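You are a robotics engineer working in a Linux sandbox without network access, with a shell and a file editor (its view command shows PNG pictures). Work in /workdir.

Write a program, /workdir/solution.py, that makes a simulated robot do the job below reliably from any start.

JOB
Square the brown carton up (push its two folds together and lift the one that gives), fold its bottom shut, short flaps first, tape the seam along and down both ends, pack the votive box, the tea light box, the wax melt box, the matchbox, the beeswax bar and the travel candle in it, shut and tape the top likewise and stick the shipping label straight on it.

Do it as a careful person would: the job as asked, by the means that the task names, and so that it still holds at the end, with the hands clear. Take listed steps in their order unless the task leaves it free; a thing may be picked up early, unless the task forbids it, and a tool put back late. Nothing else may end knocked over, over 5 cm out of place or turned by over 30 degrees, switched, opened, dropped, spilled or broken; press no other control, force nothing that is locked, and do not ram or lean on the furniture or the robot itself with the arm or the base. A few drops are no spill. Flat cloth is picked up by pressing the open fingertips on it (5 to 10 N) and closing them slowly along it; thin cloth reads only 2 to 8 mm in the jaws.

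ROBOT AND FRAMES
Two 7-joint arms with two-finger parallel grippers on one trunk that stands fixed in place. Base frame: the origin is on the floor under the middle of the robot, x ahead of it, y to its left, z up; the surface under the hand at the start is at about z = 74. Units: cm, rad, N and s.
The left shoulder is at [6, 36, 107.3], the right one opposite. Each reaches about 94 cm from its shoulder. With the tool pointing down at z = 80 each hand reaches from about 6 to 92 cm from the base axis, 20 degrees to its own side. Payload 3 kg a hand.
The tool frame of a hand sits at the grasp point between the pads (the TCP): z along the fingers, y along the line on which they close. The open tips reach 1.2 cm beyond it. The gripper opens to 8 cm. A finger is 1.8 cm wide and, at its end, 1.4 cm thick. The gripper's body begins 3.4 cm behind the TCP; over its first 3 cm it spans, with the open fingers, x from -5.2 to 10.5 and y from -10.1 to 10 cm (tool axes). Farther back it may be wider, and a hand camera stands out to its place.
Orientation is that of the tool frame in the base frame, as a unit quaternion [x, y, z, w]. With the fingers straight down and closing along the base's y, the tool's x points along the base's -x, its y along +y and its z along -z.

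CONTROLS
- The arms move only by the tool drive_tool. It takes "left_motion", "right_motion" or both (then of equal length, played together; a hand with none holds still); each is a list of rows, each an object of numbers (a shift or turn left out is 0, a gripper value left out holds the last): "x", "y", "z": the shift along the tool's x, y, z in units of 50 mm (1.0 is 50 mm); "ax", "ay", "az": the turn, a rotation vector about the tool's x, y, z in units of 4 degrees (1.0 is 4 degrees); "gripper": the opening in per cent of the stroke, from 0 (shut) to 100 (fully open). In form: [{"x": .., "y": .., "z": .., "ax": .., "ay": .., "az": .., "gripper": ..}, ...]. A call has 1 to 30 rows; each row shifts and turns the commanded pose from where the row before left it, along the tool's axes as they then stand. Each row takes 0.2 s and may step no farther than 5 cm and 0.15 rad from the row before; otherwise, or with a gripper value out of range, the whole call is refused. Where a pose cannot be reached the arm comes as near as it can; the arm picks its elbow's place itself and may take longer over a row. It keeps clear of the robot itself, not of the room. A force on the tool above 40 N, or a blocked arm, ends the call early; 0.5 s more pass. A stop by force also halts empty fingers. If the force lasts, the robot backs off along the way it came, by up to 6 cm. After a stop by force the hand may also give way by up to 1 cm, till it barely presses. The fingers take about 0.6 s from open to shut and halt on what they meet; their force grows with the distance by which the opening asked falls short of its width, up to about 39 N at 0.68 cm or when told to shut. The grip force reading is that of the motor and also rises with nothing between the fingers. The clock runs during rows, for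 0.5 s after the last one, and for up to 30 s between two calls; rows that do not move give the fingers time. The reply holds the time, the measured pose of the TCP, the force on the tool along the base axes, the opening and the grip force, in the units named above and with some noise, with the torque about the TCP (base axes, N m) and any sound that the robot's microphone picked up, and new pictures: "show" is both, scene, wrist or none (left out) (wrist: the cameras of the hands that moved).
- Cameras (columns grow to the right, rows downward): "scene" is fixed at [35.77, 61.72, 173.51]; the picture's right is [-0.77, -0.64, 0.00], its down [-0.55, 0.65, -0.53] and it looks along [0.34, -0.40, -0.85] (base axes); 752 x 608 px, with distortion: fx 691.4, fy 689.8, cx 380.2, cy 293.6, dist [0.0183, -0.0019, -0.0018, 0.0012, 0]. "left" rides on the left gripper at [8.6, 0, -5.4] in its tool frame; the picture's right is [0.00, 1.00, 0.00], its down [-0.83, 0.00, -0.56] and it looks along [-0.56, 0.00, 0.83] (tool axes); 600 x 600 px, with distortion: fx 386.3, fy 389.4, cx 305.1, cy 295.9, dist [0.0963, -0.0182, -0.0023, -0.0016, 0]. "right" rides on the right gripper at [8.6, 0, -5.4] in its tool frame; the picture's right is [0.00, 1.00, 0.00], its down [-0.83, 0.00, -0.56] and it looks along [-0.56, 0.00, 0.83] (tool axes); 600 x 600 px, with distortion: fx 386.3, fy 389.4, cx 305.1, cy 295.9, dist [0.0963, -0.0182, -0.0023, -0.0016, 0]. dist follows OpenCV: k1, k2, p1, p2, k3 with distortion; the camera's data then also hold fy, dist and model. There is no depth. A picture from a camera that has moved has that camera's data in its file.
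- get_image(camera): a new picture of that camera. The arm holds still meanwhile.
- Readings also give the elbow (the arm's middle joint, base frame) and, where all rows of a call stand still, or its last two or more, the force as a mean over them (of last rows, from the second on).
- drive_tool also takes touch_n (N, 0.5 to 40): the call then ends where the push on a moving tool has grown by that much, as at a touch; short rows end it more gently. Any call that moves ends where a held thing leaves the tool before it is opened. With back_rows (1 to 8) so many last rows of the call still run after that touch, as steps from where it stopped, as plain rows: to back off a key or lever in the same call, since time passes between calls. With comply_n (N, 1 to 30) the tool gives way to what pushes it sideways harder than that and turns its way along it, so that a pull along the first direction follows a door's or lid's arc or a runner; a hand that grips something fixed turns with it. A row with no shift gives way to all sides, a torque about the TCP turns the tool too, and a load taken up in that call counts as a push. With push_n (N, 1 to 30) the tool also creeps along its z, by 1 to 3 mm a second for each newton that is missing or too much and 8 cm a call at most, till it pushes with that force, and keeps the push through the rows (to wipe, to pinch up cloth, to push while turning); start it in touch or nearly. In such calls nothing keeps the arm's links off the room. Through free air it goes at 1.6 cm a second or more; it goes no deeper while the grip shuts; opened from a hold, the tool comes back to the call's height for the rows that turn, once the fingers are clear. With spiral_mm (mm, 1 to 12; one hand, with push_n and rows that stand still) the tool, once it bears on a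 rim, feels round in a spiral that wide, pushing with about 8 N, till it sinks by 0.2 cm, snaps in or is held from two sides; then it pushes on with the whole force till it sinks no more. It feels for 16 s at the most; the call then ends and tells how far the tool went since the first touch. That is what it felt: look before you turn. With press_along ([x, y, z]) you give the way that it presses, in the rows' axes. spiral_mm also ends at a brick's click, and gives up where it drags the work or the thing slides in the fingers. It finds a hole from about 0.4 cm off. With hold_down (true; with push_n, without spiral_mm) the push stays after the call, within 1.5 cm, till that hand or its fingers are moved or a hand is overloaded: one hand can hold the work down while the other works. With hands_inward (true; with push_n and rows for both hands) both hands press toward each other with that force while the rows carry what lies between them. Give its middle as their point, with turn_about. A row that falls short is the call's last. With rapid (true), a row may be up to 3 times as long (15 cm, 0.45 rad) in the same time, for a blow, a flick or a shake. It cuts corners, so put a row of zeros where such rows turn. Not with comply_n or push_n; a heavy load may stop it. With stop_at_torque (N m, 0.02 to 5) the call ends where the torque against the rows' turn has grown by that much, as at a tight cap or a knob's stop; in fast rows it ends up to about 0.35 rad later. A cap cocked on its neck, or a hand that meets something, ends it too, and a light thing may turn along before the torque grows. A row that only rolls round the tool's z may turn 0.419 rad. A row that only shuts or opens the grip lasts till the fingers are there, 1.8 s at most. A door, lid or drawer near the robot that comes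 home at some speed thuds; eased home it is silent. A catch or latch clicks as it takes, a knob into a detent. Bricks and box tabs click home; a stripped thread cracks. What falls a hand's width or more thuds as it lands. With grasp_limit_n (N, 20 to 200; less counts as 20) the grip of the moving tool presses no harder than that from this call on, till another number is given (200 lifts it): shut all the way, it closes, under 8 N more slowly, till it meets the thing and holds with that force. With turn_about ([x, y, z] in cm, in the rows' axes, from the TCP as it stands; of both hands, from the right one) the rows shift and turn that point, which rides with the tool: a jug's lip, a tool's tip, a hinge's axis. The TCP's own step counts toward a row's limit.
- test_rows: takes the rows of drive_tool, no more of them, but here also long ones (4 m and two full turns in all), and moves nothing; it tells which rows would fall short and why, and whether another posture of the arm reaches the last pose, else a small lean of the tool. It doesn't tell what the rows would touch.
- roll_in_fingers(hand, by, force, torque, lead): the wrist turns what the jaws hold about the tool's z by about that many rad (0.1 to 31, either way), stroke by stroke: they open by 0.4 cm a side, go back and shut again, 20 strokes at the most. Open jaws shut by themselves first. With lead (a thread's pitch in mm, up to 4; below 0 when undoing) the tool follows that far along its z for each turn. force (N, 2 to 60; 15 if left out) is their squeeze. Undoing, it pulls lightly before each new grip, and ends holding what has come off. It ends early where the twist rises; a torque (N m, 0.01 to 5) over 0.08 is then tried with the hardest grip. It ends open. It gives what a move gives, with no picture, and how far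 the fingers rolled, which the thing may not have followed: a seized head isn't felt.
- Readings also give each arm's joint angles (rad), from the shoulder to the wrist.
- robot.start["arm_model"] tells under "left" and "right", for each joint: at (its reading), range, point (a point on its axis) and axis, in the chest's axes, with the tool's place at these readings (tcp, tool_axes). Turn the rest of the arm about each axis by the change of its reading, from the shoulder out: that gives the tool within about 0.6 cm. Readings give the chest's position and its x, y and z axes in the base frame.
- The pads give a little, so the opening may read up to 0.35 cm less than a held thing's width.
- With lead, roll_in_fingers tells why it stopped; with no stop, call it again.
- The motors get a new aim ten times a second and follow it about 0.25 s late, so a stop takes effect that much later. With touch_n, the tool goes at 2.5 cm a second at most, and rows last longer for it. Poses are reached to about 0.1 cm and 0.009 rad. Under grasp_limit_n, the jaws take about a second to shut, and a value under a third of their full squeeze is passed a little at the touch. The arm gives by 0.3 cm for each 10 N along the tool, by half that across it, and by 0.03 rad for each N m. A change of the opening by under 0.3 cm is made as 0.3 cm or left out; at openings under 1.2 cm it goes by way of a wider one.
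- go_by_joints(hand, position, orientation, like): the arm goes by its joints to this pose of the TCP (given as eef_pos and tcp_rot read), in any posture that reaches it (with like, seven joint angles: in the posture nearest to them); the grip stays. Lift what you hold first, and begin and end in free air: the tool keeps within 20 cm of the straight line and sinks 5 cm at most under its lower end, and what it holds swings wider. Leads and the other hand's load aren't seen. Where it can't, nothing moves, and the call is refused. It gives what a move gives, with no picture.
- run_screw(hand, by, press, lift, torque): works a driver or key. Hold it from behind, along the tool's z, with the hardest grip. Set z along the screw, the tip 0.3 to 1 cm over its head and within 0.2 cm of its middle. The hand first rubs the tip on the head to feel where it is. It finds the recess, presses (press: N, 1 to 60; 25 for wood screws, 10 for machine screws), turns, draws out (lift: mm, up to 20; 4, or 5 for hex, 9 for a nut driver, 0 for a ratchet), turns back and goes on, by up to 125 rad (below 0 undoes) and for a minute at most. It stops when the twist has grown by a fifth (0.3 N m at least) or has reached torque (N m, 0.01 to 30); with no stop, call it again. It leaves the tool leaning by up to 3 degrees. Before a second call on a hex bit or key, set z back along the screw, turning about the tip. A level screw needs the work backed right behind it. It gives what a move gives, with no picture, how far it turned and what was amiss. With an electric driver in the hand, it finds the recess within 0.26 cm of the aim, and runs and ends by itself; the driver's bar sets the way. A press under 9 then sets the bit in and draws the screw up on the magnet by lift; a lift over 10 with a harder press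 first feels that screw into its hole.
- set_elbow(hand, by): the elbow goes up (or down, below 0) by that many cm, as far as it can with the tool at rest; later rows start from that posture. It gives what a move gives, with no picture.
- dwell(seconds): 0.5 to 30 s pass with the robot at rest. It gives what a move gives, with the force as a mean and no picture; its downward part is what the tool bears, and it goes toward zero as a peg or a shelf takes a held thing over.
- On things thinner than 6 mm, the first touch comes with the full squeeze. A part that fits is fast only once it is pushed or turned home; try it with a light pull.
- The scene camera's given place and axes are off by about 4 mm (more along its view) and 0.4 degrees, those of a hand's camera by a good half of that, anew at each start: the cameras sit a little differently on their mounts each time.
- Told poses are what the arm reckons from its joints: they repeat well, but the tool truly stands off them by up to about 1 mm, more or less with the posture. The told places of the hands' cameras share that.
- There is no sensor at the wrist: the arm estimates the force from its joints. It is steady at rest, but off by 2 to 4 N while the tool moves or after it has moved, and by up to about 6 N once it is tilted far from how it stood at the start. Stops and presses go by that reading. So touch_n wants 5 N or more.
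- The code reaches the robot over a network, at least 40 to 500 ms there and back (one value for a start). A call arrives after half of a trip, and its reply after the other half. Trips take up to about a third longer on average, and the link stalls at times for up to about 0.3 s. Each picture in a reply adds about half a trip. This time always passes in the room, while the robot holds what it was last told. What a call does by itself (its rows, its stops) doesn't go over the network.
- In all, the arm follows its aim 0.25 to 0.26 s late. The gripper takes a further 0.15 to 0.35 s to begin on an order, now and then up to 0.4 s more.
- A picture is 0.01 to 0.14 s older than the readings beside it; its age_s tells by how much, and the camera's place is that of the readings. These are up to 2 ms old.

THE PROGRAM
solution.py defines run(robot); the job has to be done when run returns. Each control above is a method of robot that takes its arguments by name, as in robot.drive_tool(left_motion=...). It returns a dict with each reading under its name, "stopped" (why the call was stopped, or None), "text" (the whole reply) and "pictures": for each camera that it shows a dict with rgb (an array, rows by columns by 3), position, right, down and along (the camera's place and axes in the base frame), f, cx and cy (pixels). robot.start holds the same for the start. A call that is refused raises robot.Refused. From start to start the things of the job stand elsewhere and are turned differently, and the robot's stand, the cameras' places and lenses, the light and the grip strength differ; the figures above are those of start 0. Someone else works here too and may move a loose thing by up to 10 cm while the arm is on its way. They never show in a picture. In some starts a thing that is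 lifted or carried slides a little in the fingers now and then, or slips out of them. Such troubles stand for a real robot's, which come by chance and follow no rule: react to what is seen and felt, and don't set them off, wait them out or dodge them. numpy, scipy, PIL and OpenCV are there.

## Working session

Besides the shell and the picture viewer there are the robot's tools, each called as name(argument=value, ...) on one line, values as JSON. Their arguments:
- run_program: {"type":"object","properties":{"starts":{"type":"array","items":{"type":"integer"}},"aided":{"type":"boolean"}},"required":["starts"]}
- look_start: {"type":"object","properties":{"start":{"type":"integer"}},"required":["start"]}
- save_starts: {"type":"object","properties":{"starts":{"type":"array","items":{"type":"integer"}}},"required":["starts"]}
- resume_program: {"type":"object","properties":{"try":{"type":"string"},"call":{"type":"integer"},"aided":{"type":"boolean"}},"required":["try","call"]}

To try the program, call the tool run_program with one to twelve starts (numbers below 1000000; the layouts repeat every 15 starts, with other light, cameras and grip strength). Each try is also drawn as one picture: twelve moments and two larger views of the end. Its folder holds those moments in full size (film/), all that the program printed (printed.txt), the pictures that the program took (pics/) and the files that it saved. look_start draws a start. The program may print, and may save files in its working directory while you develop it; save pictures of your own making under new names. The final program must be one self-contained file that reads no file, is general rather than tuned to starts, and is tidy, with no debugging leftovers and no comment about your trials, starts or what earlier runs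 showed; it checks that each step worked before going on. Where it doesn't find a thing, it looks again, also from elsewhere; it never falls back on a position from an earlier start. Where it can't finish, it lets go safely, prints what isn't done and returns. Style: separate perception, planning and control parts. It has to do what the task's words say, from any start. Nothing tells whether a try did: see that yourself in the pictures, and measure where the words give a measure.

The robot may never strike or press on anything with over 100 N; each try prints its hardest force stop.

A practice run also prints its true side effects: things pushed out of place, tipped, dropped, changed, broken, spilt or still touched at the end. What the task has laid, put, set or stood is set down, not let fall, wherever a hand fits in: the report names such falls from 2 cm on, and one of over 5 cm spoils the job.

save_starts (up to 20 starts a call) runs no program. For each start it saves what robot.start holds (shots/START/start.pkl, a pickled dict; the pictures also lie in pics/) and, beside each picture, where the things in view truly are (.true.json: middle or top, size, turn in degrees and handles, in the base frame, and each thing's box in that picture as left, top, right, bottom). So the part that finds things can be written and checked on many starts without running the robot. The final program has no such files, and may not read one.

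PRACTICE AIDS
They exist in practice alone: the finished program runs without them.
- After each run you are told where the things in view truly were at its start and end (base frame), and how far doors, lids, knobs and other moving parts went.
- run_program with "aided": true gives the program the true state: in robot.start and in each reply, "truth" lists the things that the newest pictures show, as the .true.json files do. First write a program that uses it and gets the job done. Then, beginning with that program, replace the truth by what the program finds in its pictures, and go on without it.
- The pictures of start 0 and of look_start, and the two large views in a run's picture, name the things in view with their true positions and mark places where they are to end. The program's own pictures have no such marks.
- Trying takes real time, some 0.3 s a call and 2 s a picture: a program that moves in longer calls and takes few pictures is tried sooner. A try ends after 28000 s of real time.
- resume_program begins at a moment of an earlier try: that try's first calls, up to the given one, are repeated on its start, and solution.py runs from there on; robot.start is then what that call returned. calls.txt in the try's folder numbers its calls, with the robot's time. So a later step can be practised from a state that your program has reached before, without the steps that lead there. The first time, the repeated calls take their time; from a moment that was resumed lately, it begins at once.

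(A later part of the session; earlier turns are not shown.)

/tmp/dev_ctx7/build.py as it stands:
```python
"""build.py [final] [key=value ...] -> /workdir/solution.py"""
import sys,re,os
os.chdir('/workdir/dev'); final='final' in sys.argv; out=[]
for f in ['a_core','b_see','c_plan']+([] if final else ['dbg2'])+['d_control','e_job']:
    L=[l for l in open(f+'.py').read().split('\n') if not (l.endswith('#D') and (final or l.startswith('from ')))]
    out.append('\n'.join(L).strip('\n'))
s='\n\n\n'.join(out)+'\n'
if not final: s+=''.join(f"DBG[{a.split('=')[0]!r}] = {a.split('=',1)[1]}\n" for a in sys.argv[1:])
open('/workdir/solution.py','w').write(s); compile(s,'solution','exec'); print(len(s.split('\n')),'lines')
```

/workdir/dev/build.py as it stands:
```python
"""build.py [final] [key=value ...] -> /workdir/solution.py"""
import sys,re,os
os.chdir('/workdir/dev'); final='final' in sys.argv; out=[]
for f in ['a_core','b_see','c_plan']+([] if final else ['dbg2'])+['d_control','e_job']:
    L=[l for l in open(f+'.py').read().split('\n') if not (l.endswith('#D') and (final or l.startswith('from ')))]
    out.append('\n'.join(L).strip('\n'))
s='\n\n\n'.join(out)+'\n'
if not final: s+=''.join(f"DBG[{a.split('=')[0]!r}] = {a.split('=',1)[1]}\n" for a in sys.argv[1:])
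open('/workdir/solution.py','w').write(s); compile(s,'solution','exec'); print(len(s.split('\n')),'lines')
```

```bash
cd /workdir/dev; sed -n 331,621p d_control.py
```

```text
    arms.press(LEFT, [leaning.turned(e2, tilt - 18, leaning.at(0, 0, TIP)).shifted(0.9 * (abs(sin(tilt)) - sin(18)) * Z)
                      for tilt in sweep(18, -29, 4)], 12, -Z)
    arms.press(LEFT, [arms.aim[LEFT]] * 8, 25, -Z, hold_down=True)


def hold_seam(arms, top):
    """Hold down long flaps that already lie shut."""
    e1, e2, _ = top.R.T
    hold = Pose.placing([0, 0, TIP], top.at(-2, 0, 0.2), rot(e2, -29) @ tool_axes(-Z, -e1), 8)
    arms.swing({LEFT: [hold.shifted(15 * Z), hold.shifted(3 * Z)]})
    arms.move(LEFT, hold, step=0.7)
    arms.press(LEFT, [arms.aim[LEFT]] * 8, 25, -Z, hold_down=True)


def hold_left_flap(arms, top):
    """Take the left hand off the seam and hold the carton down beside it."""
    e1, e2, _ = top.R.T
    side = Pose.placing([0.9, 0, TIP], top.at(0, 6.3, 0), rot(e1, -35) @ tool_axes(-Z, e2), 8)
    lifted = arms.aim[LEFT].shifted(4 * Z)
    arms.move(LEFT, lifted, step=0.7)
    arms.travel({LEFT: [lifted.shifted(14 * e2 + 2 * Z), side.shifted(10 * e2 + 6 * Z), side.shifted(3 * Z)]})
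    arms.move(LEFT, side.shifted(0.2 * Z), step=0.7)
    arms.press(LEFT, [arms.aim[LEFT]] * 8, 22, -Z, hold_down=True)


class Taping:
    """One strip from the gun in the right hand: up the far wall, along the seam toward the robot, down the near wall.

    The gun rips as tape pays out and snaps as it is cut. It twists in the jaws if pressed hard, so its pressure is
    set by how far the hand is told into the card, and it passes both corners with room to spare.
    """

    END, TAIL = LONG / 2 + CARD, 5.0

    def __init__(self, arms, top):
        self.arms, self.top, self.grip, self.handle = arms, top, GUN_GRASP, arms.jaw(RIGHT)
        self.e1, self.e2 = top.R[:, 0], top.R[:, 1]
        self.attached = False

    def gun(self, along, height, slope):
        return gun_frame(self.top.at(along, 0, height), -self.e1, slope) * self.grip

    def roller(self):
        return self.top.local((self.arms.pose(RIGHT) * self.grip.inverse()).p)

    def roll(self, *stations, **options):
        """Take the roller through places (along, height, slope); gives whether tape paid out on the way."""
        self.arms.move(RIGHT, *[self.gun(*station) for station in stations], **options)
        return self.listen()

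    def listen(self):
        tlog(self, "")  #D
        sounds = [sound for sound in self.arms.heard() if sound in ("rip", "snap")]
        self.attached = sounds[-1] == "rip" if sounds else self.attached
        if abs(self.arms.jaw(RIGHT) - self.handle) > 0.3:
            raise Failed("the gun has turned in the fingers")
        return "rip" in sounds

    def approach(self):
        """Carry the gun to the far wall: low, and tipped toward the side on which it should land if it falls."""
        arms, start = self.arms, self.gun(self.END + ROLLER_RADIUS + 2.5, -self.TAIL - 0.2, 87)
        low = carried_low(Pose(start.p - 4 * self.e2, rot(self.e1, -40) @ start.R), self.grip)
        arms.move(RIGHT, *gun_turn(arms.aim[RIGHT], low.R, self.grip), step=2.5, turn=5)
        arms.travel({RIGHT: [beside(self.top, low), low, start]}, step=2.5)

    def lay(self):
        self.up_far_wall()
        self.along_seam()
        self.down_near_wall()
        self.cut()

    def up_far_wall(self):
        arms, wall, low = self.arms, self.END + ROLLER_RADIUS, -self.TAIL - 0.2
        self.roll((wall + 1.2, low, 87), step=0.7)
        free = arms.torque(RIGHT) @ self.e2
        for along in sweep(wall + 1.2, wall - 2.4, 0.3):
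            if self.roll((along, low, 87)) or free - arms.torque(RIGHT) @ self.e2 > 0.3:
                break
        else:
            raise Failed("the roller does not meet the far wall")
        say("|touch")  #D
        for bite in (1.0, 1.5, 2.0):
            self.roll((along - bite, low + 0.3 * bite, 87), step=0.3)
            if self.attached:
                break
        if not self.roll((along - bite, ROLLER_RADIUS + 0.8, 87), step=0.5):
            raise Failed("no tape was laid on the far wall")

    def along_seam(self):
        say("|top")  #D
        self.roll((self.END - 0.7, ROLLER_RADIUS + 0.8, 87), (self.END - 0.9, ROLLER_RADIUS - 0.3, 87), step=0.4)
        for along, slope in ((self.END - 1.2, 87), (self.END - 2.0, 88), (5, 95)):
            self.roll((along, self.roller()[2] - 0.3, slope), step=0.6)
        # The roller now bears on the top, whose height is known: that tells where the handle really sits in the jaws.
        self.grip = self.grip.shifted((ROLLER_RADIUS - 0.05 - self.roller()[2]) * X)
        hold_left_flap(self.arms, self.top)
        height = ROLLER_RADIUS - 0.4
        if not self.roll((0, height, 80), (-5, height, 80), (1 - self.END, height, 70), step=0.6):
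            raise Failed("no tape was laid along the seam")

    def down_near_wall(self):
        say("|near")  #D
        arms, clear, height = self.arms, -self.END - ROLLER_RADIUS - 1.0, ROLLER_RADIUS - 0.2
        self.roll((-self.END - 0.4, height, 68), (clear, height, 65), step=0.4)
        self.roll(*[(clear, 0.2, slope) for slope in sweep(65, 0, 5)], (clear, -0.5, 0))
        arms.press(RIGHT, [arms.aim[RIGHT].shifted(-0.7 * Z)], 8, self.e1, step=0.07)
        self.listen()
        if self.roller()[2] > -0.6:
            raise Failed("the roller is caught on the near corner")
        arms.shift(RIGHT, (-self.TAIL - self.roller()[2]) * Z, step=0.5)
        if not self.listen():
            raise Failed("no tape was laid on the near wall")

    def cut(self):
        """Tip the gun about its roller till the blade crosses the taut tape."""
        say("|cut")  #D
        arms = self.arms
        axle = (arms.aim[RIGHT] * self.grip.inverse()).p
        for turn in (30, 10, 10, 5, 5, 5, 5, 5):
            if not self.attached:
                break
            arms.move(RIGHT, *[arms.aim[RIGHT].turned(self.e2, angle, axle).shifted(-angle / 200 * Z) for angle in sweep(0, turn, 3)])
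            self.listen()
        if self.attached:
            raise Failed("the tape was not cut")
        arms.shift(RIGHT, -4 * self.e1, step=0.8)
        arms.forget_aim(RIGHT)


def take_gun(arms, grasp):
    arms.move(RIGHT, grasp.shifted(4 * Z), grasp, step=1.5)
    arms.set_jaw(RIGHT, 0)
    if not 1.7 < arms.jaw(RIGHT) < 2.7:
        raise Failed("the fingers did not close on the gun's handle")


def return_gun(arms, place, grip, top):
    """Carry the gun round the right side of the carton to just over its place."""
    way = gun_turn(gun_grasp(place, grip), arms.aim[RIGHT].R, grip)
    arms.travel({RIGHT: [beside(top, arms.aim[RIGHT].shifted(Z)), *way[::-1]]}, step=2.5, turn=5)


def tow_gun(arms, way):
    """Pinch the gun's roller and draw it along the table."""
    arms.swing({RIGHT: [way[0].backed(26), way[0].backed(4)]})
    arms.move(RIGHT, way[0], step=0.5, touch_n=10)
    arms.set_jaw(RIGHT, 0)
    if not 2 < arms.jaw(RIGHT) < 3:
        raise Failed("the fingers did not close on the gun's roller")
    arms.move(RIGHT, *[pose.opened(None) for pose in way[1:]], step=1.5)
    arms.set_jaw(RIGHT, way[0].jaw)
    arms.shift(RIGHT, 8 * Z)


def carry_gun(arms, grasp, lane):
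    """Take the gun that was just gripped over its place; if it has far to turn, it does so at y = `lane`."""
    lifted, goal = arms.aim[RIGHT].shifted(9 * Z), grasp.shifted(9 * Z)
    arms.move(RIGHT, lifted, step=2.5)
    if turn_between(lifted.R, goal.R) > 30:
        spot = [min(lifted.p[0], 70), lane, lifted.p[2]]
        arms.move(RIGHT, lifted.shifted((lane - lifted.p[1]) * Y), Pose(spot, lifted.R), step=2.5)
        arms.swing({RIGHT: [Pose(spot, goal.R)]}, turn=6)
    arms.travel({RIGHT: [goal]}, step=2.5)


def lay_gun_down(arms, grasp):
    arms.move(RIGHT, grasp.shifted(2.5 * Z), step=1)
    arms.follow({RIGHT: [grasp.shifted(-0.3 * Z)]}, step=0.3, touch_n=10)
    say(f"gun{arms.pose(RIGHT).p[2] - grasp.p[2]:.1f}")  #D
    arms.set_jaw(RIGHT, 6)
    arms.shift(RIGHT, 8 * Z)


def turn_over(arms, carton, station, confirm):
    """Clamp the long walls and roll the carton onto its taped bottom.

    Fingertips hold only where they lie nearly flat on the wall; a hand that is pitched down more merely backs it.
    """
    depth, half = 8.4, SHORT / 2 + CARD
    start, end = carton.top.shifted(-(depth + 0.15) * Z), station.shifted((depth - 0.1) * Z)

    def hands(axle, roll, left_pitch, right_pitch, play=-0.6):
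        e1, e2, upper = axle.R[:, 0], axle.R[:, 1], 0.9 * Z
        left, right = tool_axes(-e2, Z), rot(e2, roll) @ tool_axes(e2, -Z)
        return {hand: Pose.placing(upper @ R + [0, 0, TIP], axle.p + SIDE[hand] * (half + play) * e2 + upper, rot(e1, SIDE[hand] * pitch) @ R, jaw)
                for hand, R, pitch, jaw in ((LEFT, left, left_pitch, 0), (RIGHT, right, right_pitch, 8))}

    def ways(*stages):
        return {hand: [hands(*stage)[hand] for stage in stages] for hand in HANDS}

    for hand in HANDS:
        arms.jump(hand, Pose(start.at(-2, 23 * SIDE[hand], 24), tool_axes(-Z, SIDE[hand] * Y)))
    arms.travel({hand: [pose.shifted(14 * Z), pose.shifted(5 * Z)] for hand, pose in hands(start, 0, 8, 42, 4).items()})
    confirm()
    arms.travel(ways((start, 0, 8, 42, 3)))
    arms.drive(ways((start, 0, 8, 42)), step=0.5)
    up, over = start.at_height(TABLE + 23), end.at_height(TABLE + 23)
    arms.drive(ways((up, 0, 8, 42)), step=1.5)
    arms.drive(ways(*[(up, 0, 8, pitch) for pitch in sweep(42, 0, 4)], *[(up, 0, pitch, 0) for pitch in sweep(8, 25, 4)]))
    arms.drive(ways(*[(between(up, over, roll / 180), roll, 25, 0) for roll in sweep(0, 180, 5)], (over, 180, 25, 4), (over, 180, 25, 9)))
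    arms.drive(ways((end.shifted(2 * Z), 180, 25, 9)), step=1.5)
    arms.drive(ways((end, 180, 25, 9)), step=0.4)
    arms.drive(ways((end, 180, 25, 9, 3)), step=0.6)
    arms.drive(ways((end.shifted(26 * Z), 180, 25, 25, 12)))


def flare_long_flaps(arms, carton, confirm):
    """Bend the long flaps far out, so that they stay clear of the hand that packs."""
    rim, (e1, e2, _) = carton.rim, carton.rim.R.T
    first = {LEFT: -carton.flaps[LEFT_FLAP] - 10, RIGHT: -carton.flaps[RIGHT_FLAP] - 10}

    def touch(hand, bend):
        side = SIDE[hand]
        R = rot(e1, -side * 15) @ tool_axes(-Z, side * e2)
        return on_flap(rim.at(0, side * (SHORT / 2 + CARD), 0), side * e2, R, max(bend, first[hand]), 6)

    ready = {hand: touch(hand, first[hand]) for hand in HANDS}
    arms.swing({hand: [pose.shifted(12 * Z + 8 * SIDE[hand] * e2), pose.shifted(5 * Z)] for hand, pose in ready.items()})
    confirm()
    arms.drive({hand: [pose] for hand, pose in ready.items()}, step=1.5)
    arms.drive({hand: [touch(hand, bend) for bend in (*sweep(min(first.values()), 115, 5), *sweep(115, 50, 6))] for hand in HANDS})
    arms.drive({hand: [arms.aim[hand].shifted(10 * Z)] for hand in HANDS})


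def holds(arms, name):
    return arms.jaw(LEFT) > min(SIZE[name]) - 0.5


def grasp_good(arms, name, grasp):
    """Close on the good from the hover, and lift it off the table."""
    arms.move(LEFT, grasp.backed(5), step=1.5)
    why = arms.follow({LEFT: [grasp]}, step=0.5, touch_n=10)
    if why and arms.aim[LEFT].apart(grasp, 3) > 0.7:
        raise Stopped(why)
    arms.set_jaw(LEFT, 0, grasp_limit_n=20)
    if not holds(arms, name) or arms.jaw(LEFT) > grasp.jaw - 0.5:
        raise Failed(f"the fingers did not close on the {name}")
    arms.shift(LEFT, 3 * Z + unit(SHOULDER[LEFT] - grasp.p), step=1)


def set_down(arms, name, goal, feel=True):
    """Lower the held good till it bears on what is under it, and let it go."""
    arms.travel({LEFT: [goal.shifted(2.5 * Z)]}, step=2)
    if not holds(arms, name):
        raise Failed(f"the {name} slipped out of the fingers")
    if not arms.follow({LEFT: [goal.shifted(0.5 * Z)]}, step=0.4, touch_n=10) and feel:
        arms.follow({LEFT: [goal.shifted(-0.8 * Z)]}, step=0.12, touch_n=7)
    say(f"{name[:3]}{arms.pose(LEFT).p[2] - goal.p[2]:.1f}")  #D
    arms.set_jaw(LEFT, arms.jaw(LEFT) + 1.5)


def push_aside(arms, floor):
    """Push the box just set down to the right wall, where the hand has no room to set it."""
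    R = arms.aim[LEFT].R
    start, end = Pose(floor.at(0, 5.0, 4.2), R), Pose(floor.at(0, 1.2, 4.2), R)
    arms.shift(LEFT, 3.7 * Z, step=1)
    arms.move(LEFT, start.shifted(2.5 * Z).opened(0), start, step=1)
    arms.move(LEFT, end, step=0.5)
    arms.shift(LEFT, floor.R[:, 1] + Z, step=1)


def take_label(arms, label):
    """Pinch the label's free end and peel it off the feeder."""
    forward, pinch = label.R[:, 0], label_pinch(label)
    arms.travel({RIGHT: [pinch.shifted(-5 * forward - 0.5 * Z)]})
    arms.move(RIGHT, pinch.shifted(-0.5 * Z), pinch, step=1)
    arms.set_jaw(RIGHT, 0)
    rep(arms, "label")  #D
    arms.shift(RIGHT, -2 * forward + 2 * Z, step=0.4)
    arms.shift(RIGHT, -5 * forward + 14 * Z, step=1)


def stick_label(arms, place):
    """Set the label's far end on the carton, lay it down toward the robot, and slide the finger out from under it."""
    e1, first = place.R[:, 0], laying_pose(place, 58)
    arms.travel({RIGHT: [first.shifted(6 * Z), first.shifted(Z)]}, step=2.5)
    arms.move(RIGHT, first, step=0.4)
    arms.move(RIGHT, *[laying_pose(place, slope) for slope in sweep(58, 14.5, 3)])
    arms.move(RIGHT, *[arms.aim[RIGHT].shifted(0.25 * Z).opened(1.6)] * 2)
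    arms.shift(RIGHT, -4.5 * e1, step=0.3)
    arms.shift(RIGHT, -3 * e1 + 8 * Z, step=1)


def smooth_label(arms, label):
    """Stroke the label down from end to end with the shut fingertips."""
    e1 = label.R[:, 0]
    start = Pose.placing([0.9, 0, TIP], label.at(LABEL_LENGTH / 2 - 1.5, -1, 0), rot(e1, 20) @ label_axes(e1, 90), 0)
    arms.travel({RIGHT: [start.shifted(8 * Z), start.shifted(0.6 * Z)]})
    arms.press(RIGHT, [arms.aim[RIGHT]] * 6, 8, -Z)
    arms.press(RIGHT, [arms.aim[RIGHT].shifted((3 - LABEL_LENGTH) * e1)], 8, -Z, step=0.4)
    arms.shift(RIGHT, 6 * Z, step=1.5)
```

```bash
cd /workdir/dev; sed -n 1,260p e_job.py
```

```text
from d_control import *  #D
from b_see import *  #D


# ======================================================================================================================
# The job: look, plan, act, and check each step
# ======================================================================================================================

GOODS_LOOKS = [((56, 44, 120), (72, 44)), ((58, 22, 116), (78, 22)), ((58, 62, 116), (76, 60)),
               ((70, 46, 114), (78, 36)), ((44, 36, 114), (62, 36)), ((58, 12, 118), (72, -4))]
CARTON_LOOKS = [((54, 14, 122), (72, 7)), ((52, 28, 120), (70, 18)), ((58, 6, 118), (74, -4))]
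TOOL_LOOKS = [((56, -26, 120), (74, -26)), ((60, -42, 114), (78, -38)), ((58, -12, 116), (76, -18)), ((48, -34, 114), (68, -30)),
              ((78, -18, 108), (80, 10))]


class Job:
    """What is known of the table, and the steps that change it."""

    def __init__(self, robot):
        self.arms = Arms(robot)
        self.white, self.goods, self.packed = {}, {}, []
        self.carton = self.gun = self.gun_place = self.gun_seat = self.feeder = self.station = self.table_end = None
        self.taped, self.put_back = False, None

    # Looking ----------------------------------------------------------------------------------------------------------

    def view(self, hand):
        reply = self.arms.picture(hand)
        view = View(reply, hand, self.white.get(hand))
        self.white[hand] = view.white
        keep(reply, hand, view)  #D
        return view

    def look(self, hand, eye, target):
        self.arms.rise(106, [hand])
        self.arms.jump(hand, eye_pose(eye, (*target, TABLE)[:3]))
        return self.view(hand)

    def park(self, hand):
        self.arms.rise(106, [hand])
        self.arms.jump(hand, PARK[hand])

    def gun_parts(self):
        return [self.gun.carry(part) for part in GUN_PARTS] if self.gun else []

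    def loose_parts(self):
        return self.gun_parts() + [pose.carry(good_shape(name)) for name, pose in self.goods.items()]

    def lookalikes(self):
        """What has a colour like that of card."""
        return self.gun_parts()[1:2] + [pose.carry(good_shape(name)) for name, pose in self.goods.items() if name in (CANDLE, BEESWAX)]

    def note_goods(self, view):
        """Update the places of the goods that this view shows, and give their names. One in another's place is mistaken for it."""
        found = find_goods(view, [name for name in SLOTS if name not in self.packed], self.gun_parts() + self.carton_cover())
        unseen = [pose for name, pose in self.goods.items() if name not in found]
        found = {name: pose for name, pose in found.items() if all(np.linalg.norm(pose.p - other.p) > 2.8 for other in unseen)}
        self.goods.update(found)
        return set(found)

    def carton_cover(self):
        return self.carton.parts() if isinstance(self.carton, StandingCarton) else []

    def find_goods(self, names):
        missing = set(names)
        for eye, target in GOODS_LOOKS:
            missing -= self.note_goods(self.look(LEFT, eye, target))
            if not missing:
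                return
        for name in missing:
            self.goods.pop(name, None)
        raise Failed(f"the {' and the '.join(sorted(missing))} cannot be found")

    def find_gun(self):
        for eye, target in TOOL_LOOKS:
            gun, quality = fit_gun(self.look(RIGHT, eye, target), self.gun, self.carton_cover())
            cmp_flat("red tape gun", gun, quality)  #D
            if quality > 0.55:
                self.gun = gun
                return
        raise Failed("the tape gun cannot be found")

    def find_label(self):
        for eye, target in TOOL_LOOKS:
            label, quality = fit_label(self.look(RIGHT, eye, target))
            cmp_flat("shipping label", label, quality)  #D
            if quality > 0.8:
                return label
        raise Failed("the label cannot be found")

    def find_carton(self, guess, offsets=((-20, 22), (-24, 19), (-8, 28)), hands=HANDS):
        """Fit the carton to views from both sides, and from other places if it does not fit."""
        standing = isinstance(guess, StandingCarton)
        middle = guess.rim.p if standing else guess.middle
        for x, y in offsets:
            eyes = {hand: (max(middle[0] + x, 40), np.clip(middle[1], 0, 16) + SIDE[hand] * y, max(middle[2] + 23, 112)) for hand in hands}
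            views = [self.look(hand, eye, middle - 3 * Z) for hand, eye in eyes.items()]
            carton, quality = (fit_standing_carton(views, guess, self.lookalikes()) if standing
                               else fit_lying_carton(views, guess, self.lookalikes()))
            cmp_carton(carton, quality, views)  #D
            if quality > 0.5 and carton.values[0] > TABLE_EDGE:
                self.carton, self.taped = carton, standing and seam_taped(views, carton.top)
                return carton
        raise Failed("the carton is not where or as it should be")

    def confirm_carton(self):
        """From just above the carton: has anybody moved it since it was looked at?"""
        share = agreement([self.view(hand) for hand in HANDS], self.carton.parts(), self.lookalikes())
        if share < 0.8: say(f"confirm {share:.2f}")  #D
        if share < 0.2:
            raise Failed("the carton has moved")

    # Trying again -----------------------------------------------------------------------------------------------------

    def let_go(self, hands=HANDS):
        """Put back what is held, and take the hands clear."""
        arms, put_back, self.put_back = self.arms, self.put_back, None
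        for hand in hands:
            arms.forget_aim(hand)
        try:
            if put_back:
                put_back()
        except Failed as why:
            print(f"Could not put it back: {why}")
            failed(self)  #D
        for hand in hands:
            if arms.aim[hand].p[2] < 105:
                arms.set_jaw(hand, min(arms.jaw(hand) + 1.5, 8))
                arms.follow({hand: [arms.aim[hand].backed(4)]}, step=1)
        with contextlib.suppress(Stopped):
            arms.rise(108, hands)

    def persist(self, step, *arguments, tries=3, hands=HANDS):
        """Do a step that begins by looking and ends by checking, anew where it fails."""
        for _ in range(tries - 1):
            try:
                return step(*arguments)
            except Failed as why:
                print(f"Trying again: {why}")
                failed(self)  #D
                self.let_go(hands)
        return step(*arguments)

    # The goods --------------------------------------------------------------------------------------------------------

    def over_carton(self):
        """The height at which a hand with a good passes over the carton."""
        return np.vstack(self.carton.parts())[:, 2].max() + 6.5

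    def pick(self, name, grip):
        """Hover over the good, look at it once more, and take it."""
        arms, good = self.arms, self.goods[name]
        hover = (good * grip).backed(8).opened(8)
        high = hover.at_height(max(hover.p[2], self.over_carton(), 90))
        high = high.shifted(max(0, 2 - spare_reach(LEFT, high)) * unit(SHOULDER[LEFT] - high.p))
        arms.rise(high.p[2], [LEFT])
        arms.swing({LEFT: [high, hover]})
        before = dict(self.goods)
        seen = self.note_goods(self.view(LEFT))
        cmp_flat(name, self.goods[name] if name in seen else None, 0)  #D
        if name not in seen or any(np.linalg.norm(self.goods[n].p - before[n].p) > 2.2 for n in seen & set(before)):
            raise Failed(f"things are not where they were near the {name}")
        turn = 0 if name == CANDLE else wrap(self.goods[name].yaw - good.yaw, 90 if name == VOTIVE else 180)
        self.goods[name] = Pose.level(*self.goods[name].p, good.yaw + turn)
        grasp = self.goods[name] * grip
        self.put_back = lambda: self.drop_off(name, grasp)
        grasp_good(arms, name, grasp)

    def drop_off(self, name, grasp):
        """Take the good that is in the fingers back to where it stood."""
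        if holds(self.arms, name):
            if np.linalg.norm((self.arms.aim[LEFT].p - grasp.p)[:2]) > 4:
                self.arms.rise(self.over_carton(), [LEFT])
                self.arms.swing({LEFT: [grasp.opened(None).at_height(self.arms.aim[LEFT].p[2])]})
            set_down(self.arms, name, grasp.opened(None))

    def move_good(self, name, grip, place):
        self.pick(name, grip)
        goal = (place * grip).opened(None)
        height = max(self.over_carton(), goal.p[2] + 6)
        self.arms.rise(height, [LEFT])
        self.arms.swing({LEFT: [goal.at_height(height)]}, step=3, turn=6)
        set_down(self.arms, name, goal)
        self.put_back, self.goods[name] = None, place
        self.arms.move(LEFT, self.arms.aim[LEFT].backed(6), step=1.5)

    def packing_obstacles(self):
        return cloud(self.carton_cover() or StandingCarton(True, *self.station.p[:2], 0, 90, 0, -58, 0, -58).parts())

    def plan_fetch(self, awkward):
        """The move of one good that brings those named nearer to being ready for packing."""
        present, reserved = cloud(self.carton.parts() + self.gun_parts()), self.packing_obstacles()
        if not self.carton_cover():
            brace = [brace_pose(self.carton).carry(box(*corners)) for corners in hand_boxes(0)[:3]]
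            reserved = np.vstack([reserved, cloud(self.carton.shifted(4 * self.carton.across).parts() + brace)])
        return plan_fetch(awkward, self.goods, present, reserved, self.table_end)

    def lay_out_goods(self):
        """While the carton is still flat, fetch the goods that the hand could not get at once it stands."""
        for _ in range(8):
            hidden = hidden_goods(self.goods, self.packing_obstacles())
            fetch = hidden and self.plan_fetch(hidden)
            if not fetch:
                return
            try:
                self.move_good(*fetch)
            except Failed as why:
                print(f"Trying again: {why}")
                failed(self)  #D
                self.let_go()
            self.find_goods(SLOTS)

    def make_room(self, carton, lane):
        """Fetch the goods away that stand where the left hand is to brace the carton."""
        for name in list(self.goods):
            fetch = brace_room(carton, lane, goods_cloud({name: self.goods[name]})) < 0.1 and self.plan_fetch([name])
            if fetch:
                say(f"room {name}")  #D
                self.move_good(*fetch)
                self.park(LEFT)

    def ready_grip(self, name):
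        """The grip that takes the good for packing, once it or its neighbours have been moved to allow one."""
        for _ in range(5):
            self.find_goods([name])
            merit, grip = packing_grip(name, self.goods[name], np.vstack([self.packing_obstacles(), goods_cloud(self.goods, name)]))
            if merit > 0:
                return grip
            fetch = self.plan_fetch([name])
            if not fetch:
                break
            self.move_good(*fetch)
        raise Failed(f"there is no way to take the {name}")

    def pack_good(self, name):
        arms, floor = self.arms, self.carton.floor
        self.pick(name, self.ready_grip(name))
        goal = (slot_pose(self.carton, name) * grip_on(name, *SLOTS[name][2:])).opened(None)
        try:
            arms.rise(self.over_carton(), [LEFT])
            arms.swing({LEFT: [goal.at_height(self.over_carton())]}, step=3, turn=6)
            set_down(arms, name, goal, feel=name != TEA)
        except Failed as why:
            failed(self)  #D
            arms.forget_aim(LEFT)
            lost = "left the tool" in str(why) or not holds(arms, name)
            if not lost or np.linalg.norm((arms.aim[LEFT].p - goal.p)[:2]) > 3:
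                raise
            print(f"The {name} has slipped into the carton: {why}")
        self.put_back = None
        self.packed.append(name)
        del self.goods[name]
        if name == TEA:
            push_aside(arms, floor)
        arms.shift(LEFT, 4 * Z, step=1)
        arms.rise(101, [LEFT])
        see_packed(self, name)  #D

    def pack(self):
        self.persist(self.flare)
```

```bash
cd /workdir/dev; sed -n 261,500p e_job.py; cat dbg2.py; cat x_drop.py; cat lg; cat dl
```

```text
        self.park(RIGHT)
        for name in SLOTS:
            self.persist(self.pack_good, name, tries=4)

    # The carton -------------------------------------------------------------------------------------------------------

    def survey(self):
        self.find_gun()
        self.gun_place, self.feeder = self.gun, self.find_label().carry(FEEDER)
        self.park(RIGHT)
        self.table_end = find_table_end(self.look(LEFT, *GOODS_LOOKS[0]))
        self.find_goods(SLOTS)
        self.table_end = max(self.table_end, *(good.p[1] + 3 for good in self.goods.values()))
        say(f"end {self.table_end:.1f}")  #D
        for eye, target in CARTON_LOOKS:
            view = self.look(LEFT, eye, target)
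            guess = find_flat_carton(view)
            carton, quality = fit_lying_carton([view], guess, self.lookalikes(), flat=True) if guess else (None, 0.0)
            cmp_carton(carton, quality, [view]) if guess else None  #D
            if quality > 0.6:
                self.carton, self.station = carton, plan_station(self.gun, cloud(self.gun_parts()))
                return
        raise Failed("the carton cannot be found")

    def open_up(self):
        carton = self.find_carton(self.carton)
        for _ in range(2):
            if carton.skew < 6 and plan_lane(carton, cloud(self.loose_parts()))[1] < 0.7:
                by = plan_drag(carton, cloud(self.loose_parts()))
                say(f"drag {by[:2]}")  #D
                drag_flat_carton(self.arms, carton, by)
                carton = self.find_carton(carton.shifted(by))
        if carton.skew < 25:
            lane = plan_lane(carton, cloud(self.loose_parts()))[2]
            by = plan_opening_shift(carton, lane, cloud(self.loose_parts()))
            self.make_room(carton.shifted(by, 35), lane)
            self.arms.swing({hand: [pose.shifted(22 * Z), pose.shifted(12 * Z)] for hand, pose in fold_fingers(carton, lane).items()})
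            self.confirm_carton()
            open_folds(self.arms, carton, fold_fingers(carton, lane), by)
            if self.find_carton(carton.shifted(by, 38)).skew < 25:
                raise Failed("the carton did not open")

    def square(self):
        if self.carton.skew < 25:
            self.persist(self.open_up)
        elif self.find_carton(self.carton).skew < 25:
            raise Failed("the carton has fallen flat")
        if self.carton.skew < 70:
            lane = plan_creasing_lane(self.carton, cloud(self.loose_parts()))
            self.make_room(self.carton, lane)
            set_creases(self.arms, self.carton, lane, self.confirm_carton)
            if self.find_carton(self.carton.shifted(0, 83)).skew < 70:
                raise Failed("the carton does not stay square")

    def stand(self):
        if isinstance(self.carton, LyingCarton):
            carton, self.station = self.find_carton(self.carton), plan_station(self.gun, cloud(self.loose_parts()))
            self.park(LEFT)
            stand_up(self.arms, carton, self.station, self.confirm_carton)
            self.carton = StandingCarton(False, *self.station.p[:2], 0, carton.skew, 0, 0, 0, 0)
        self.find_carton(self.carton)

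    def shut(self):
        """Shut the upper end, which the left hand then holds down."""
        carton = self.find_carton(self.carton)
        long = carton.flaps[[LEFT_FLAP, RIGHT_FLAP]]
        if min(long) > 72:
            return hold_seam(self.arms, carton.top)
        if max(long) < 20:
            fold_short_flaps(self.arms, carton, self.confirm_carton)
            carton = self.find_carton(carton.with_flaps(78, long.mean()))
            if min(carton.flaps[[FAR_FLAP, NEAR_FLAP]]) < 45:
                raise Failed("a short flap did not stay down")
        shut_long_flaps(self.arms, carton, self.confirm_carton)
        carton = self.find_carton(carton.with_flaps(90, 90), ((-4, 30), (4, 28), (-10, 32)), [RIGHT])
        if min(carton.flaps[[LEFT_FLAP, RIGHT_FLAP]]) < 70:
            raise Failed("a long flap is not shut")

    def refit_gun(self, view):
        gun, quality = fit_gun(view, self.gun, self.carton_cover())
        cmp_flat("red tape gun", gun, quality)  #D
        if quality < 0.5 or gun.apart(self.gun) > 2.5:
            raise Failed("the tape gun is not where it was seen")
        self.gun = gun

    def bring_gun_back(self, obstacles):
        """Carry a stray gun to its place, or else tow it to where its handle can be taken."""
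        arms, (x, y, _) = self.arms, self.gun.p
        self.refit_gun(self.look(RIGHT, (min(x, 77), min(y - 22, -18), 108), self.gun.p))
        merit, grip = carrying_grip(self.gun, self.gun_place, obstacles)
        say(f"stray {self.gun.p[0]:.0f},{self.gun.p[1]:.0f},{self.gun.yaw:.0f} m{merit:.1f}")  #D
        if merit < 0:
            return tow_gun(arms, plan_tow(self.gun, self.gun_place, obstacles))
        grasp, goal = gun_grasp(self.gun, grip), gun_grasp(self.gun_place, grip).opened(None)
        arms.swing({RIGHT: [grasp.shifted(28 * Z), grasp.shifted(10 * Z)]})
        take_gun(arms, grasp)
        self.put_back = lambda: lay_gun_down(arms, arms.aim[RIGHT].at_height(goal.p[2]))
        carry_gun(arms, goal, self.carton.rim.p[1] - 34)
        lay_gun_down(arms, goal)
        self.put_back = None

    def tidy_gun(self, leeway=4):
        """See to it that the gun lies at its place, or within `leeway` of it and ready to be taken."""
        for _ in range(5):
            self.find_gun()
            off = self.gun.apart(self.gun_place)
            obstacles = np.vstack([cloud([*self.carton.parts(), self.feeder]), goods_cloud(self.goods)])
            if off < 4 or off < leeway and judge_grip(gun_grasp(self.gun).opened(6), obstacles, RIGHT) > 0:
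                return
            self.bring_gun_back(obstacles)
        raise Failed("the tape gun does not get back to its place")

    def pick_gun(self):
        self.tidy_gun(14)
        grasp = gun_grasp(self.gun).opened(8)
        self.arms.swing({RIGHT: [grasp.shifted(28 * Z), grasp.shifted(13 * Z)]})
        self.refit_gun(self.view(RIGHT))
        take_gun(self.arms, gun_grasp(self.gun).opened(6))
        self.gun_seat, self.put_back = fit_gun_seat(self.view(RIGHT), self.arms.pose(RIGHT)), self.put_gun_back

    def gun_slide(self):
        """How far the gun has slid and turned in the fingers since it was taken."""
        if self.arms.jaw(RIGHT) < 1.5:
            raise Failed("the gun has slipped out of the fingers")
        slide = fit_gun_seat(self.view(RIGHT), self.arms.pose(RIGHT), self.gun_seat) - self.gun_seat
        if abs(slide[0]) > 0.4 or abs(slide[3]) > 2: say(f"slide{slide[0]:.1f},{slide[3]:.0f}")  #D
        return slide

    def put_gun_back(self):
        return_gun(self.arms, self.gun_place, gun_grip(self.gun_slide()), self.carton.top)
        lay_gun_down(self.arms, gun_grasp(self.gun_place, gun_grip(self.gun_slide())))
        self.gun, self.put_back = self.gun_place, None

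    def bring_gun(self):
        """Bring the gun to the far wall, held just as it was taken."""
        self.pick_gun()
        taping = Taping(self.arms, self.carton.top)
        taping.approach()
        along, _, _, turn = self.gun_slide()
        if abs(along) > 0.9 or abs(turn) > 4:
            raise Failed("the gun has slid in the fingers")
        return taping

    def shut_and_tape(self):
        self.shut()
        self.persist(self.bring_gun, tries=5, hands=[RIGHT]).lay()
        try:
            self.put_gun_back()
        except Failed as why:
            print(f"Trying again: {why}")
            failed(self)  #D
            self.let_go([RIGHT])
        self.arms.shift(LEFT, 4 * Z, step=1)
        if min(self.find_carton(self.carton).flaps[[LEFT_FLAP, RIGHT_FLAP]]) < 72 or not self.taped:
            raise Failed("the tape does not hold the flaps")

    def turn_upright(self):
        if not self.carton.upright:
            self.station = plan_station(self.gun, cloud(self.loose_parts()))
            turn_over(self.arms, self.find_carton(self.carton), self.station, self.confirm_carton)
            self.carton = StandingCarton(True, *self.station.p[:2], 0, 90, 0, 0, 0, 0)
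        self.find_carton(self.carton)
        if self.taped:
            self.carton = StandingCarton(False, *self.carton.values[:4], 90, 90, 90, 90)
            raise Failed("the carton still stands bottom up")

    def flare(self):
        carton = self.find_carton(self.carton)
        flare_long_flaps(self.arms, carton, self.confirm_carton)
        if max(self.find_carton(carton.with_flaps(0, -58)).flaps[[LEFT_FLAP, RIGHT_FLAP]]) > -40:
            raise Failed("the long flaps do not stay out of the way")

    def pick_label(self, place):
        arms, label = self.arms, self.find_label()
        pinch = label_pinch(label)
        hover = pinch.shifted(17 * Z - 8 * label.R[:, 0])
        for posture in LABEL_POSTURES:
            arms.jump(RIGHT, hover, posture)
            if arms.reaches(RIGHT, [pinch.shifted(-5 * label.R[:, 0]), pinch, hover, laying_pose(place, 58), laying_pose(place, 14)]):
                break
        seen, quality = fit_label(self.view(RIGHT))
        cmp_flat("shipping label", seen, quality)  #D
        if quality < 0.6 or seen.apart(label) > 2.5:
            raise Failed("the label is not where it was seen")
        take_label(arms, between(label, seen, 0.5))

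    def put_label_on(self):
        arms, top = self.arms, self.find_carton(self.carton).top
        place = top * LABEL_PLACE
        arms.swing({LEFT: [Pose(top.at(0, 14, 16), tool_axes(-Z, top.R[:, 1]), 8)]})
        hold_left_flap(arms, top)
        self.pick_label(place)
        self.view(RIGHT)  #D
        stick_label(arms, place)
        smooth_label(arms, place)
        arms.shift(LEFT, 4 * Z, step=1)
        self.park(LEFT)

    def check_label(self):
        place = self.carton.top * LABEL_PLACE
        for eye in (place.at(-14, -8, 28), place.at(-6, -16, 28), place.at(-18, 2, 30)):
            stuck, quality = fit_label(self.look(RIGHT, eye, place.p), place.p[2])
            cmp_flat("shipping label", stuck, quality); say(f"label off {place.local(stuck.p).round(1)} {stuck.yaw - place.yaw:.1f}" if stuck else "")  #D
            if quality > 0.6 and stuck.apart(place) < 3:
                return
        raise Failed("the label does not lie straight on the carton")


def run(robot):
    job = Job(robot)
    steps = [("find the things", job.survey, 2),
             ("lay the goods out", job.lay_out_goods, 2),
             ("square the carton up", job.square, 3),
             ("stand it bottom up", job.stand, 3),
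             ("shut and tape the bottom", job.shut_and_tape, 3),
             ("put the tape gun aside", job.tidy_gun, 3),
             ("turn the carton over", job.turn_upright, 3),
             ("pack the goods", job.pack, 1),
             ("shut and tape the top", job.shut_and_tape, 3),
             ("stick the label on", job.put_label_on, 3),
             ("get the label straight", job.check_label, 1),
             ("put the tape gun back", job.tidy_gun, 3)]
    steps = restore(job, steps)  #D
    for done, (what, step, tries) in enumerate(steps):
        if stage(job, what): return  #D
        try:
            job.persist(step, tries=tries)
        except Failed as why:
            failed(job)  #D
            print(f"Stopped: {why}. Not done: {'; '.join(what for what, _, _ in steps[done:])}.")
            job.let_go()
            return
    job.park(RIGHT)
    print("The carton is packed, taped and labelled.")
import os, pickle, sys, traceback
from c_plan import *  #D
DBG = dict(calls=0, shots=[], truth={}, resume=None, until=None, line=[], n=0, abort=False)
def say(s, end='; '):
    with open('log.txt', 'a') as f: f.write(s + end)
def count(control):
    DBG['calls'] += 1
    if DBG['calls'] > 1200: raise SystemExit
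def where(): return '<'.join(f'{t.name}' for t in reversed(traceback.extract_stack()[-7:-2]) if t.name not in ('follow','drive','move','shift','press','travel','swing','persist','run','<module>'))
def note(arms, why):
    if 'changed by as much' not in str(why): say(f"!{DBG['calls']} {where()}: {str(why)[:130]}")
def rep(a, tag=''):
    say(tag + ' ' + ' '.join((f"{h[0].upper()}{a.pose(h).p.round(1).tolist()}" if not tag else '') + f"F{a.force(h).round().astype(int).tolist()}w{a.jaw(h):.1f}" for h in HANDS).replace(', ', ','))
def tlog(t, tag):
    a = t.arms; r = t.roller()
    if r[0] > 12.8 and not a.sounds: return
    say(f"{r[0]:.1f},{r[2]:.1f}T{a.torque(RIGHT)@t.e2:.1f}F{a.force(RIGHT)[2]:.0f}" + (f"w{a.jaw(RIGHT):.1f}" if abs(a.jaw(RIGHT)-2.2) > 0.1 else '') + ''.join(s[0] for s in a.sounds), end=' ')
def keep(reply, hand, view):
    T = reply.get('truth') or []
    T = {t['name']: t for t in (T['things'] if isinstance(T, dict) else T)}
    DBG['shots'] = DBG['shots'][-1:] + [T]; DBG['n'] = DBG['calls']
    pickle.dump((dict(reply), hand, view.white), open(f"v{DBG['calls']:03d}{hand[0]}.pkl", 'wb'))
def cmp_flat(name, pose, q):
    t = DBG['shots'][-1].get(name); n = name.split()[-1 if name[0] in 'rs' else 0][:3]
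    if pose is None: return say(f"{n}@{DBG['n']} unseen")
    if not t: return say(f"{n} q{q:.2f}") if 0 < q < 0.7 else None
    e = (pose.p - t['centre'])[:2]; a = 0 if name == CANDLE else wrap(pose.yaw - t['yaw'], 90)
    if np.abs(e).max() > 0.45 or abs(a) > 3: say(f"{n} e{e[0]:.1f},{e[1]:.1f},{a:.0f}" + (f" q{q:.2f}" if q else ''))
def cmp_carton(c, q, views):
    T = {}
    for s in DBG['shots'][-len(views):]: T.update(s)
    o = f"C@{DBG['n']} q{q:.2f} " + ','.join(f'{v:.1f}' if i < 2 else f'{v:.0f}' for i, v in enumerate(c.values))
    try:
        t = T['brown carton']; w = [s['now'] for n, s in T.items() if n.endswith(('left wall', 'right wall'))]
        th = w[0] if w else 180 - T['brown carton back wall']['now']
        if isinstance(c, LyingCarton):
            e = c.hinge + 11 * c.across - t['centre']; o += f" e{e[0]:.1f},{e[1]:.1f},{wrap(c.values[2]-t['yaw']-90):.0f},{c.skew-th:.0f}"
        else:
            e1 = heading(wrap(t['yaw'], 180)); f = np.array(t['centre']); e2 = np.cross(Z, e1)
            n = np.sign((c.rim.p - f) @ e2); e = c.rim.p - (f + n * e2 * (0.2 + 8 * sin(th)) + heading(t['yaw']) * 8 * cos(th))
            o += f" e{e[0]:.1f},{e[1]:.1f},{wrap(c.values[2]-t['yaw'],180):.0f} th{th:.0f} " 
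        if np.abs(e[:2]).max() < 0.45 and q > 0.7: o = f"C{DBG['n']} " + (f"{c.values[0]:.0f},{c.values[1]:.0f},{c.values[2]:.0f} s{th:.0f}")
    except Exception: pass
    say(o)
def failed(job):
    e = sys.exc_info()[1]; say(f"\nFAILED@{DBG['calls']} {str(e)[:70]} " + ' '.join([f'{t.name}:{t.lineno}' for t in traceback.extract_tb(e.__traceback__)][1:-1])); rep(job.arms)
    if DBG['abort']: raise SystemExit
def see_packed(job, name):
    job.view(LEFT); t = DBG['shots'][-1].get(name)
    if t and (abs(job.carton.floor.local(t['centre'])[0]) > 0.9 or t['tilt'] > 3 or abs(job.carton.floor.local(t['centre'])[1] - (-3.5 if name == TEA else SLOTS[name][0])) > 0.5): say(f"in {job.carton.floor.local(t['centre']).round(1).tolist()} y{wrap(t['yaw']-job.carton.floor.yaw-90,90):.0f} t{t['tilt']}".replace(', ', ','))
def stage(job, what):
    say(f"\n[{DBG['calls']}] {what.split()[0]}:", end=' ')
    pickle.dump({k: plain(v) for k, v in job.__dict__.items() if k not in ('arms', 'put_back')}, open(f"state{DBG['calls']}.pkl", 'wb'))
    DBG.setdefault('stages', []).append(what); pickle.dump(what, open(f"what{DBG['calls']}.pkl", 'wb'))
    return DBG['until'] is not None and DBG['until'] in what
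def plain(v):
    if isinstance(v, dict): return {k: plain(x) for k, x in v.items()}
    if isinstance(v, Pose): return ('Pose', v.p, v.R)
    if isinstance(v, LyingCarton): return ('LyingCarton', *v.values)
    if isinstance(v, StandingCarton): return ('StandingCarton', v.upright, *v.values)
    return v
def unplain(v):
    if isinstance(v, dict): return {k: unplain(x) for k, x in v.items()}
    return globals()[v[0]](*v[1:]) if isinstance(v, tuple) else v
def restore(job, steps):
    if not DBG['resume']: return steps
    folder, n = DBG['resume']; DBG['calls'] = n
    job.__dict__.update(unplain(pickle.load(open(f'/workdir/runs/{folder}/state{n}.pkl', 'rb'))))
    what = pickle.load(open(f'/workdir/runs/{folder}/what{n}.pkl', 'rb'))
    return steps[[s[0] for s in steps].index(what):]
DROPS=DBG.get('drops',[])
def approach(self):
    arms, start = self.arms, self.gun(self.END + ROLLER_RADIUS + 2.5, -self.TAIL - 0.2, 87)
    low = carried_low(Pose(start.p - 4 * self.e2, rot(self.e1, -40) @ start.R), self.grip)
    way=gun_turn(arms.aim[RIGHT], low.R, self.grip)+[beside(self.top, low), low, start]
    f=DROPS.pop(0); k=int(f)
    arms.move(RIGHT,*way[:k+1],between(way[k],way[k+1],f-k),step=2.5,turn=5)
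    say(f"\nDROP {f} {arms.aim[RIGHT].p.round()}")
    arms.set_jaw(RIGHT,4.5); arms.call('dwell',seconds=1); arms.set_jaw(RIGHT,0)
    raise Failed('dropped')
def run(robot):
    job=Job(robot); restore(job,[(pickle.load(open('/workdir/runs/%s/what%d.pkl'%DBG['resume'],'rb')),)]); Taping.approach=approach
    DBG['calls']=0; job.feeder=job.find_label().carry(FEEDER); job.find_carton(job.carton.with_flaps(90,90),((-4,30),),[RIGHT])
    for _ in range(len(DROPS)+2):
        if not DROPS: break
        try: job.bring_gun()
        except Failed as why: say('F '+str(why)[:60]); job.let_go([RIGHT])
    try: job.persist(job.tidy_gun,hands=[RIGHT])
    except Failed as why: say('END '+str(why)[:60])
#!/bin/bash
# lg RUN : compact logs
cd /workdir/runs; for d in $1*; do echo "== $d"; sed -E 's/ [0-9.-]+,[0-9.-]+T[0-9.-]+F[0-9-]+[rs]*//g; s/C[0-9]+ [0-9,-]+ s(8[6-9]|2); //g; s/\|touch; \|top; \|near; \|cut; /TAPED /; s/ \(the readings[^;]*;[^;]*//; s/; the commanded[^;]*//; s/the force on the tool passed its limit at/F/g; s/(tea|vot|tra|wax|mat|bee|gun)-?0\.[0-5]; //g; s/ label F[^;]*;//' $d/log.txt | tr '\n' ' ' | cut -c1-1800; echo; done
#!/bin/bash
cd /workdir/runs; d=$(ls -d $1*); sed -E 's/^FAILED@[0-9]+ the gun has slipped[^;]*;[^;]*;//; s/gun@[0-9]+ unseen; //g; s/gun q0.[0-4][0-9]; //g; s/gun e-?0\.[0-9],-?0\.[0-9],-?[01] q0.[789][0-9]; //g; s/ \(the readings[^;]*;[^;]*//; s/; the commanded[^;]*//' $d/log.txt | cut -c1-600; echo; date
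```

```bash
cd /workdir/dev; python build.py
```

```text
2174 lines
```

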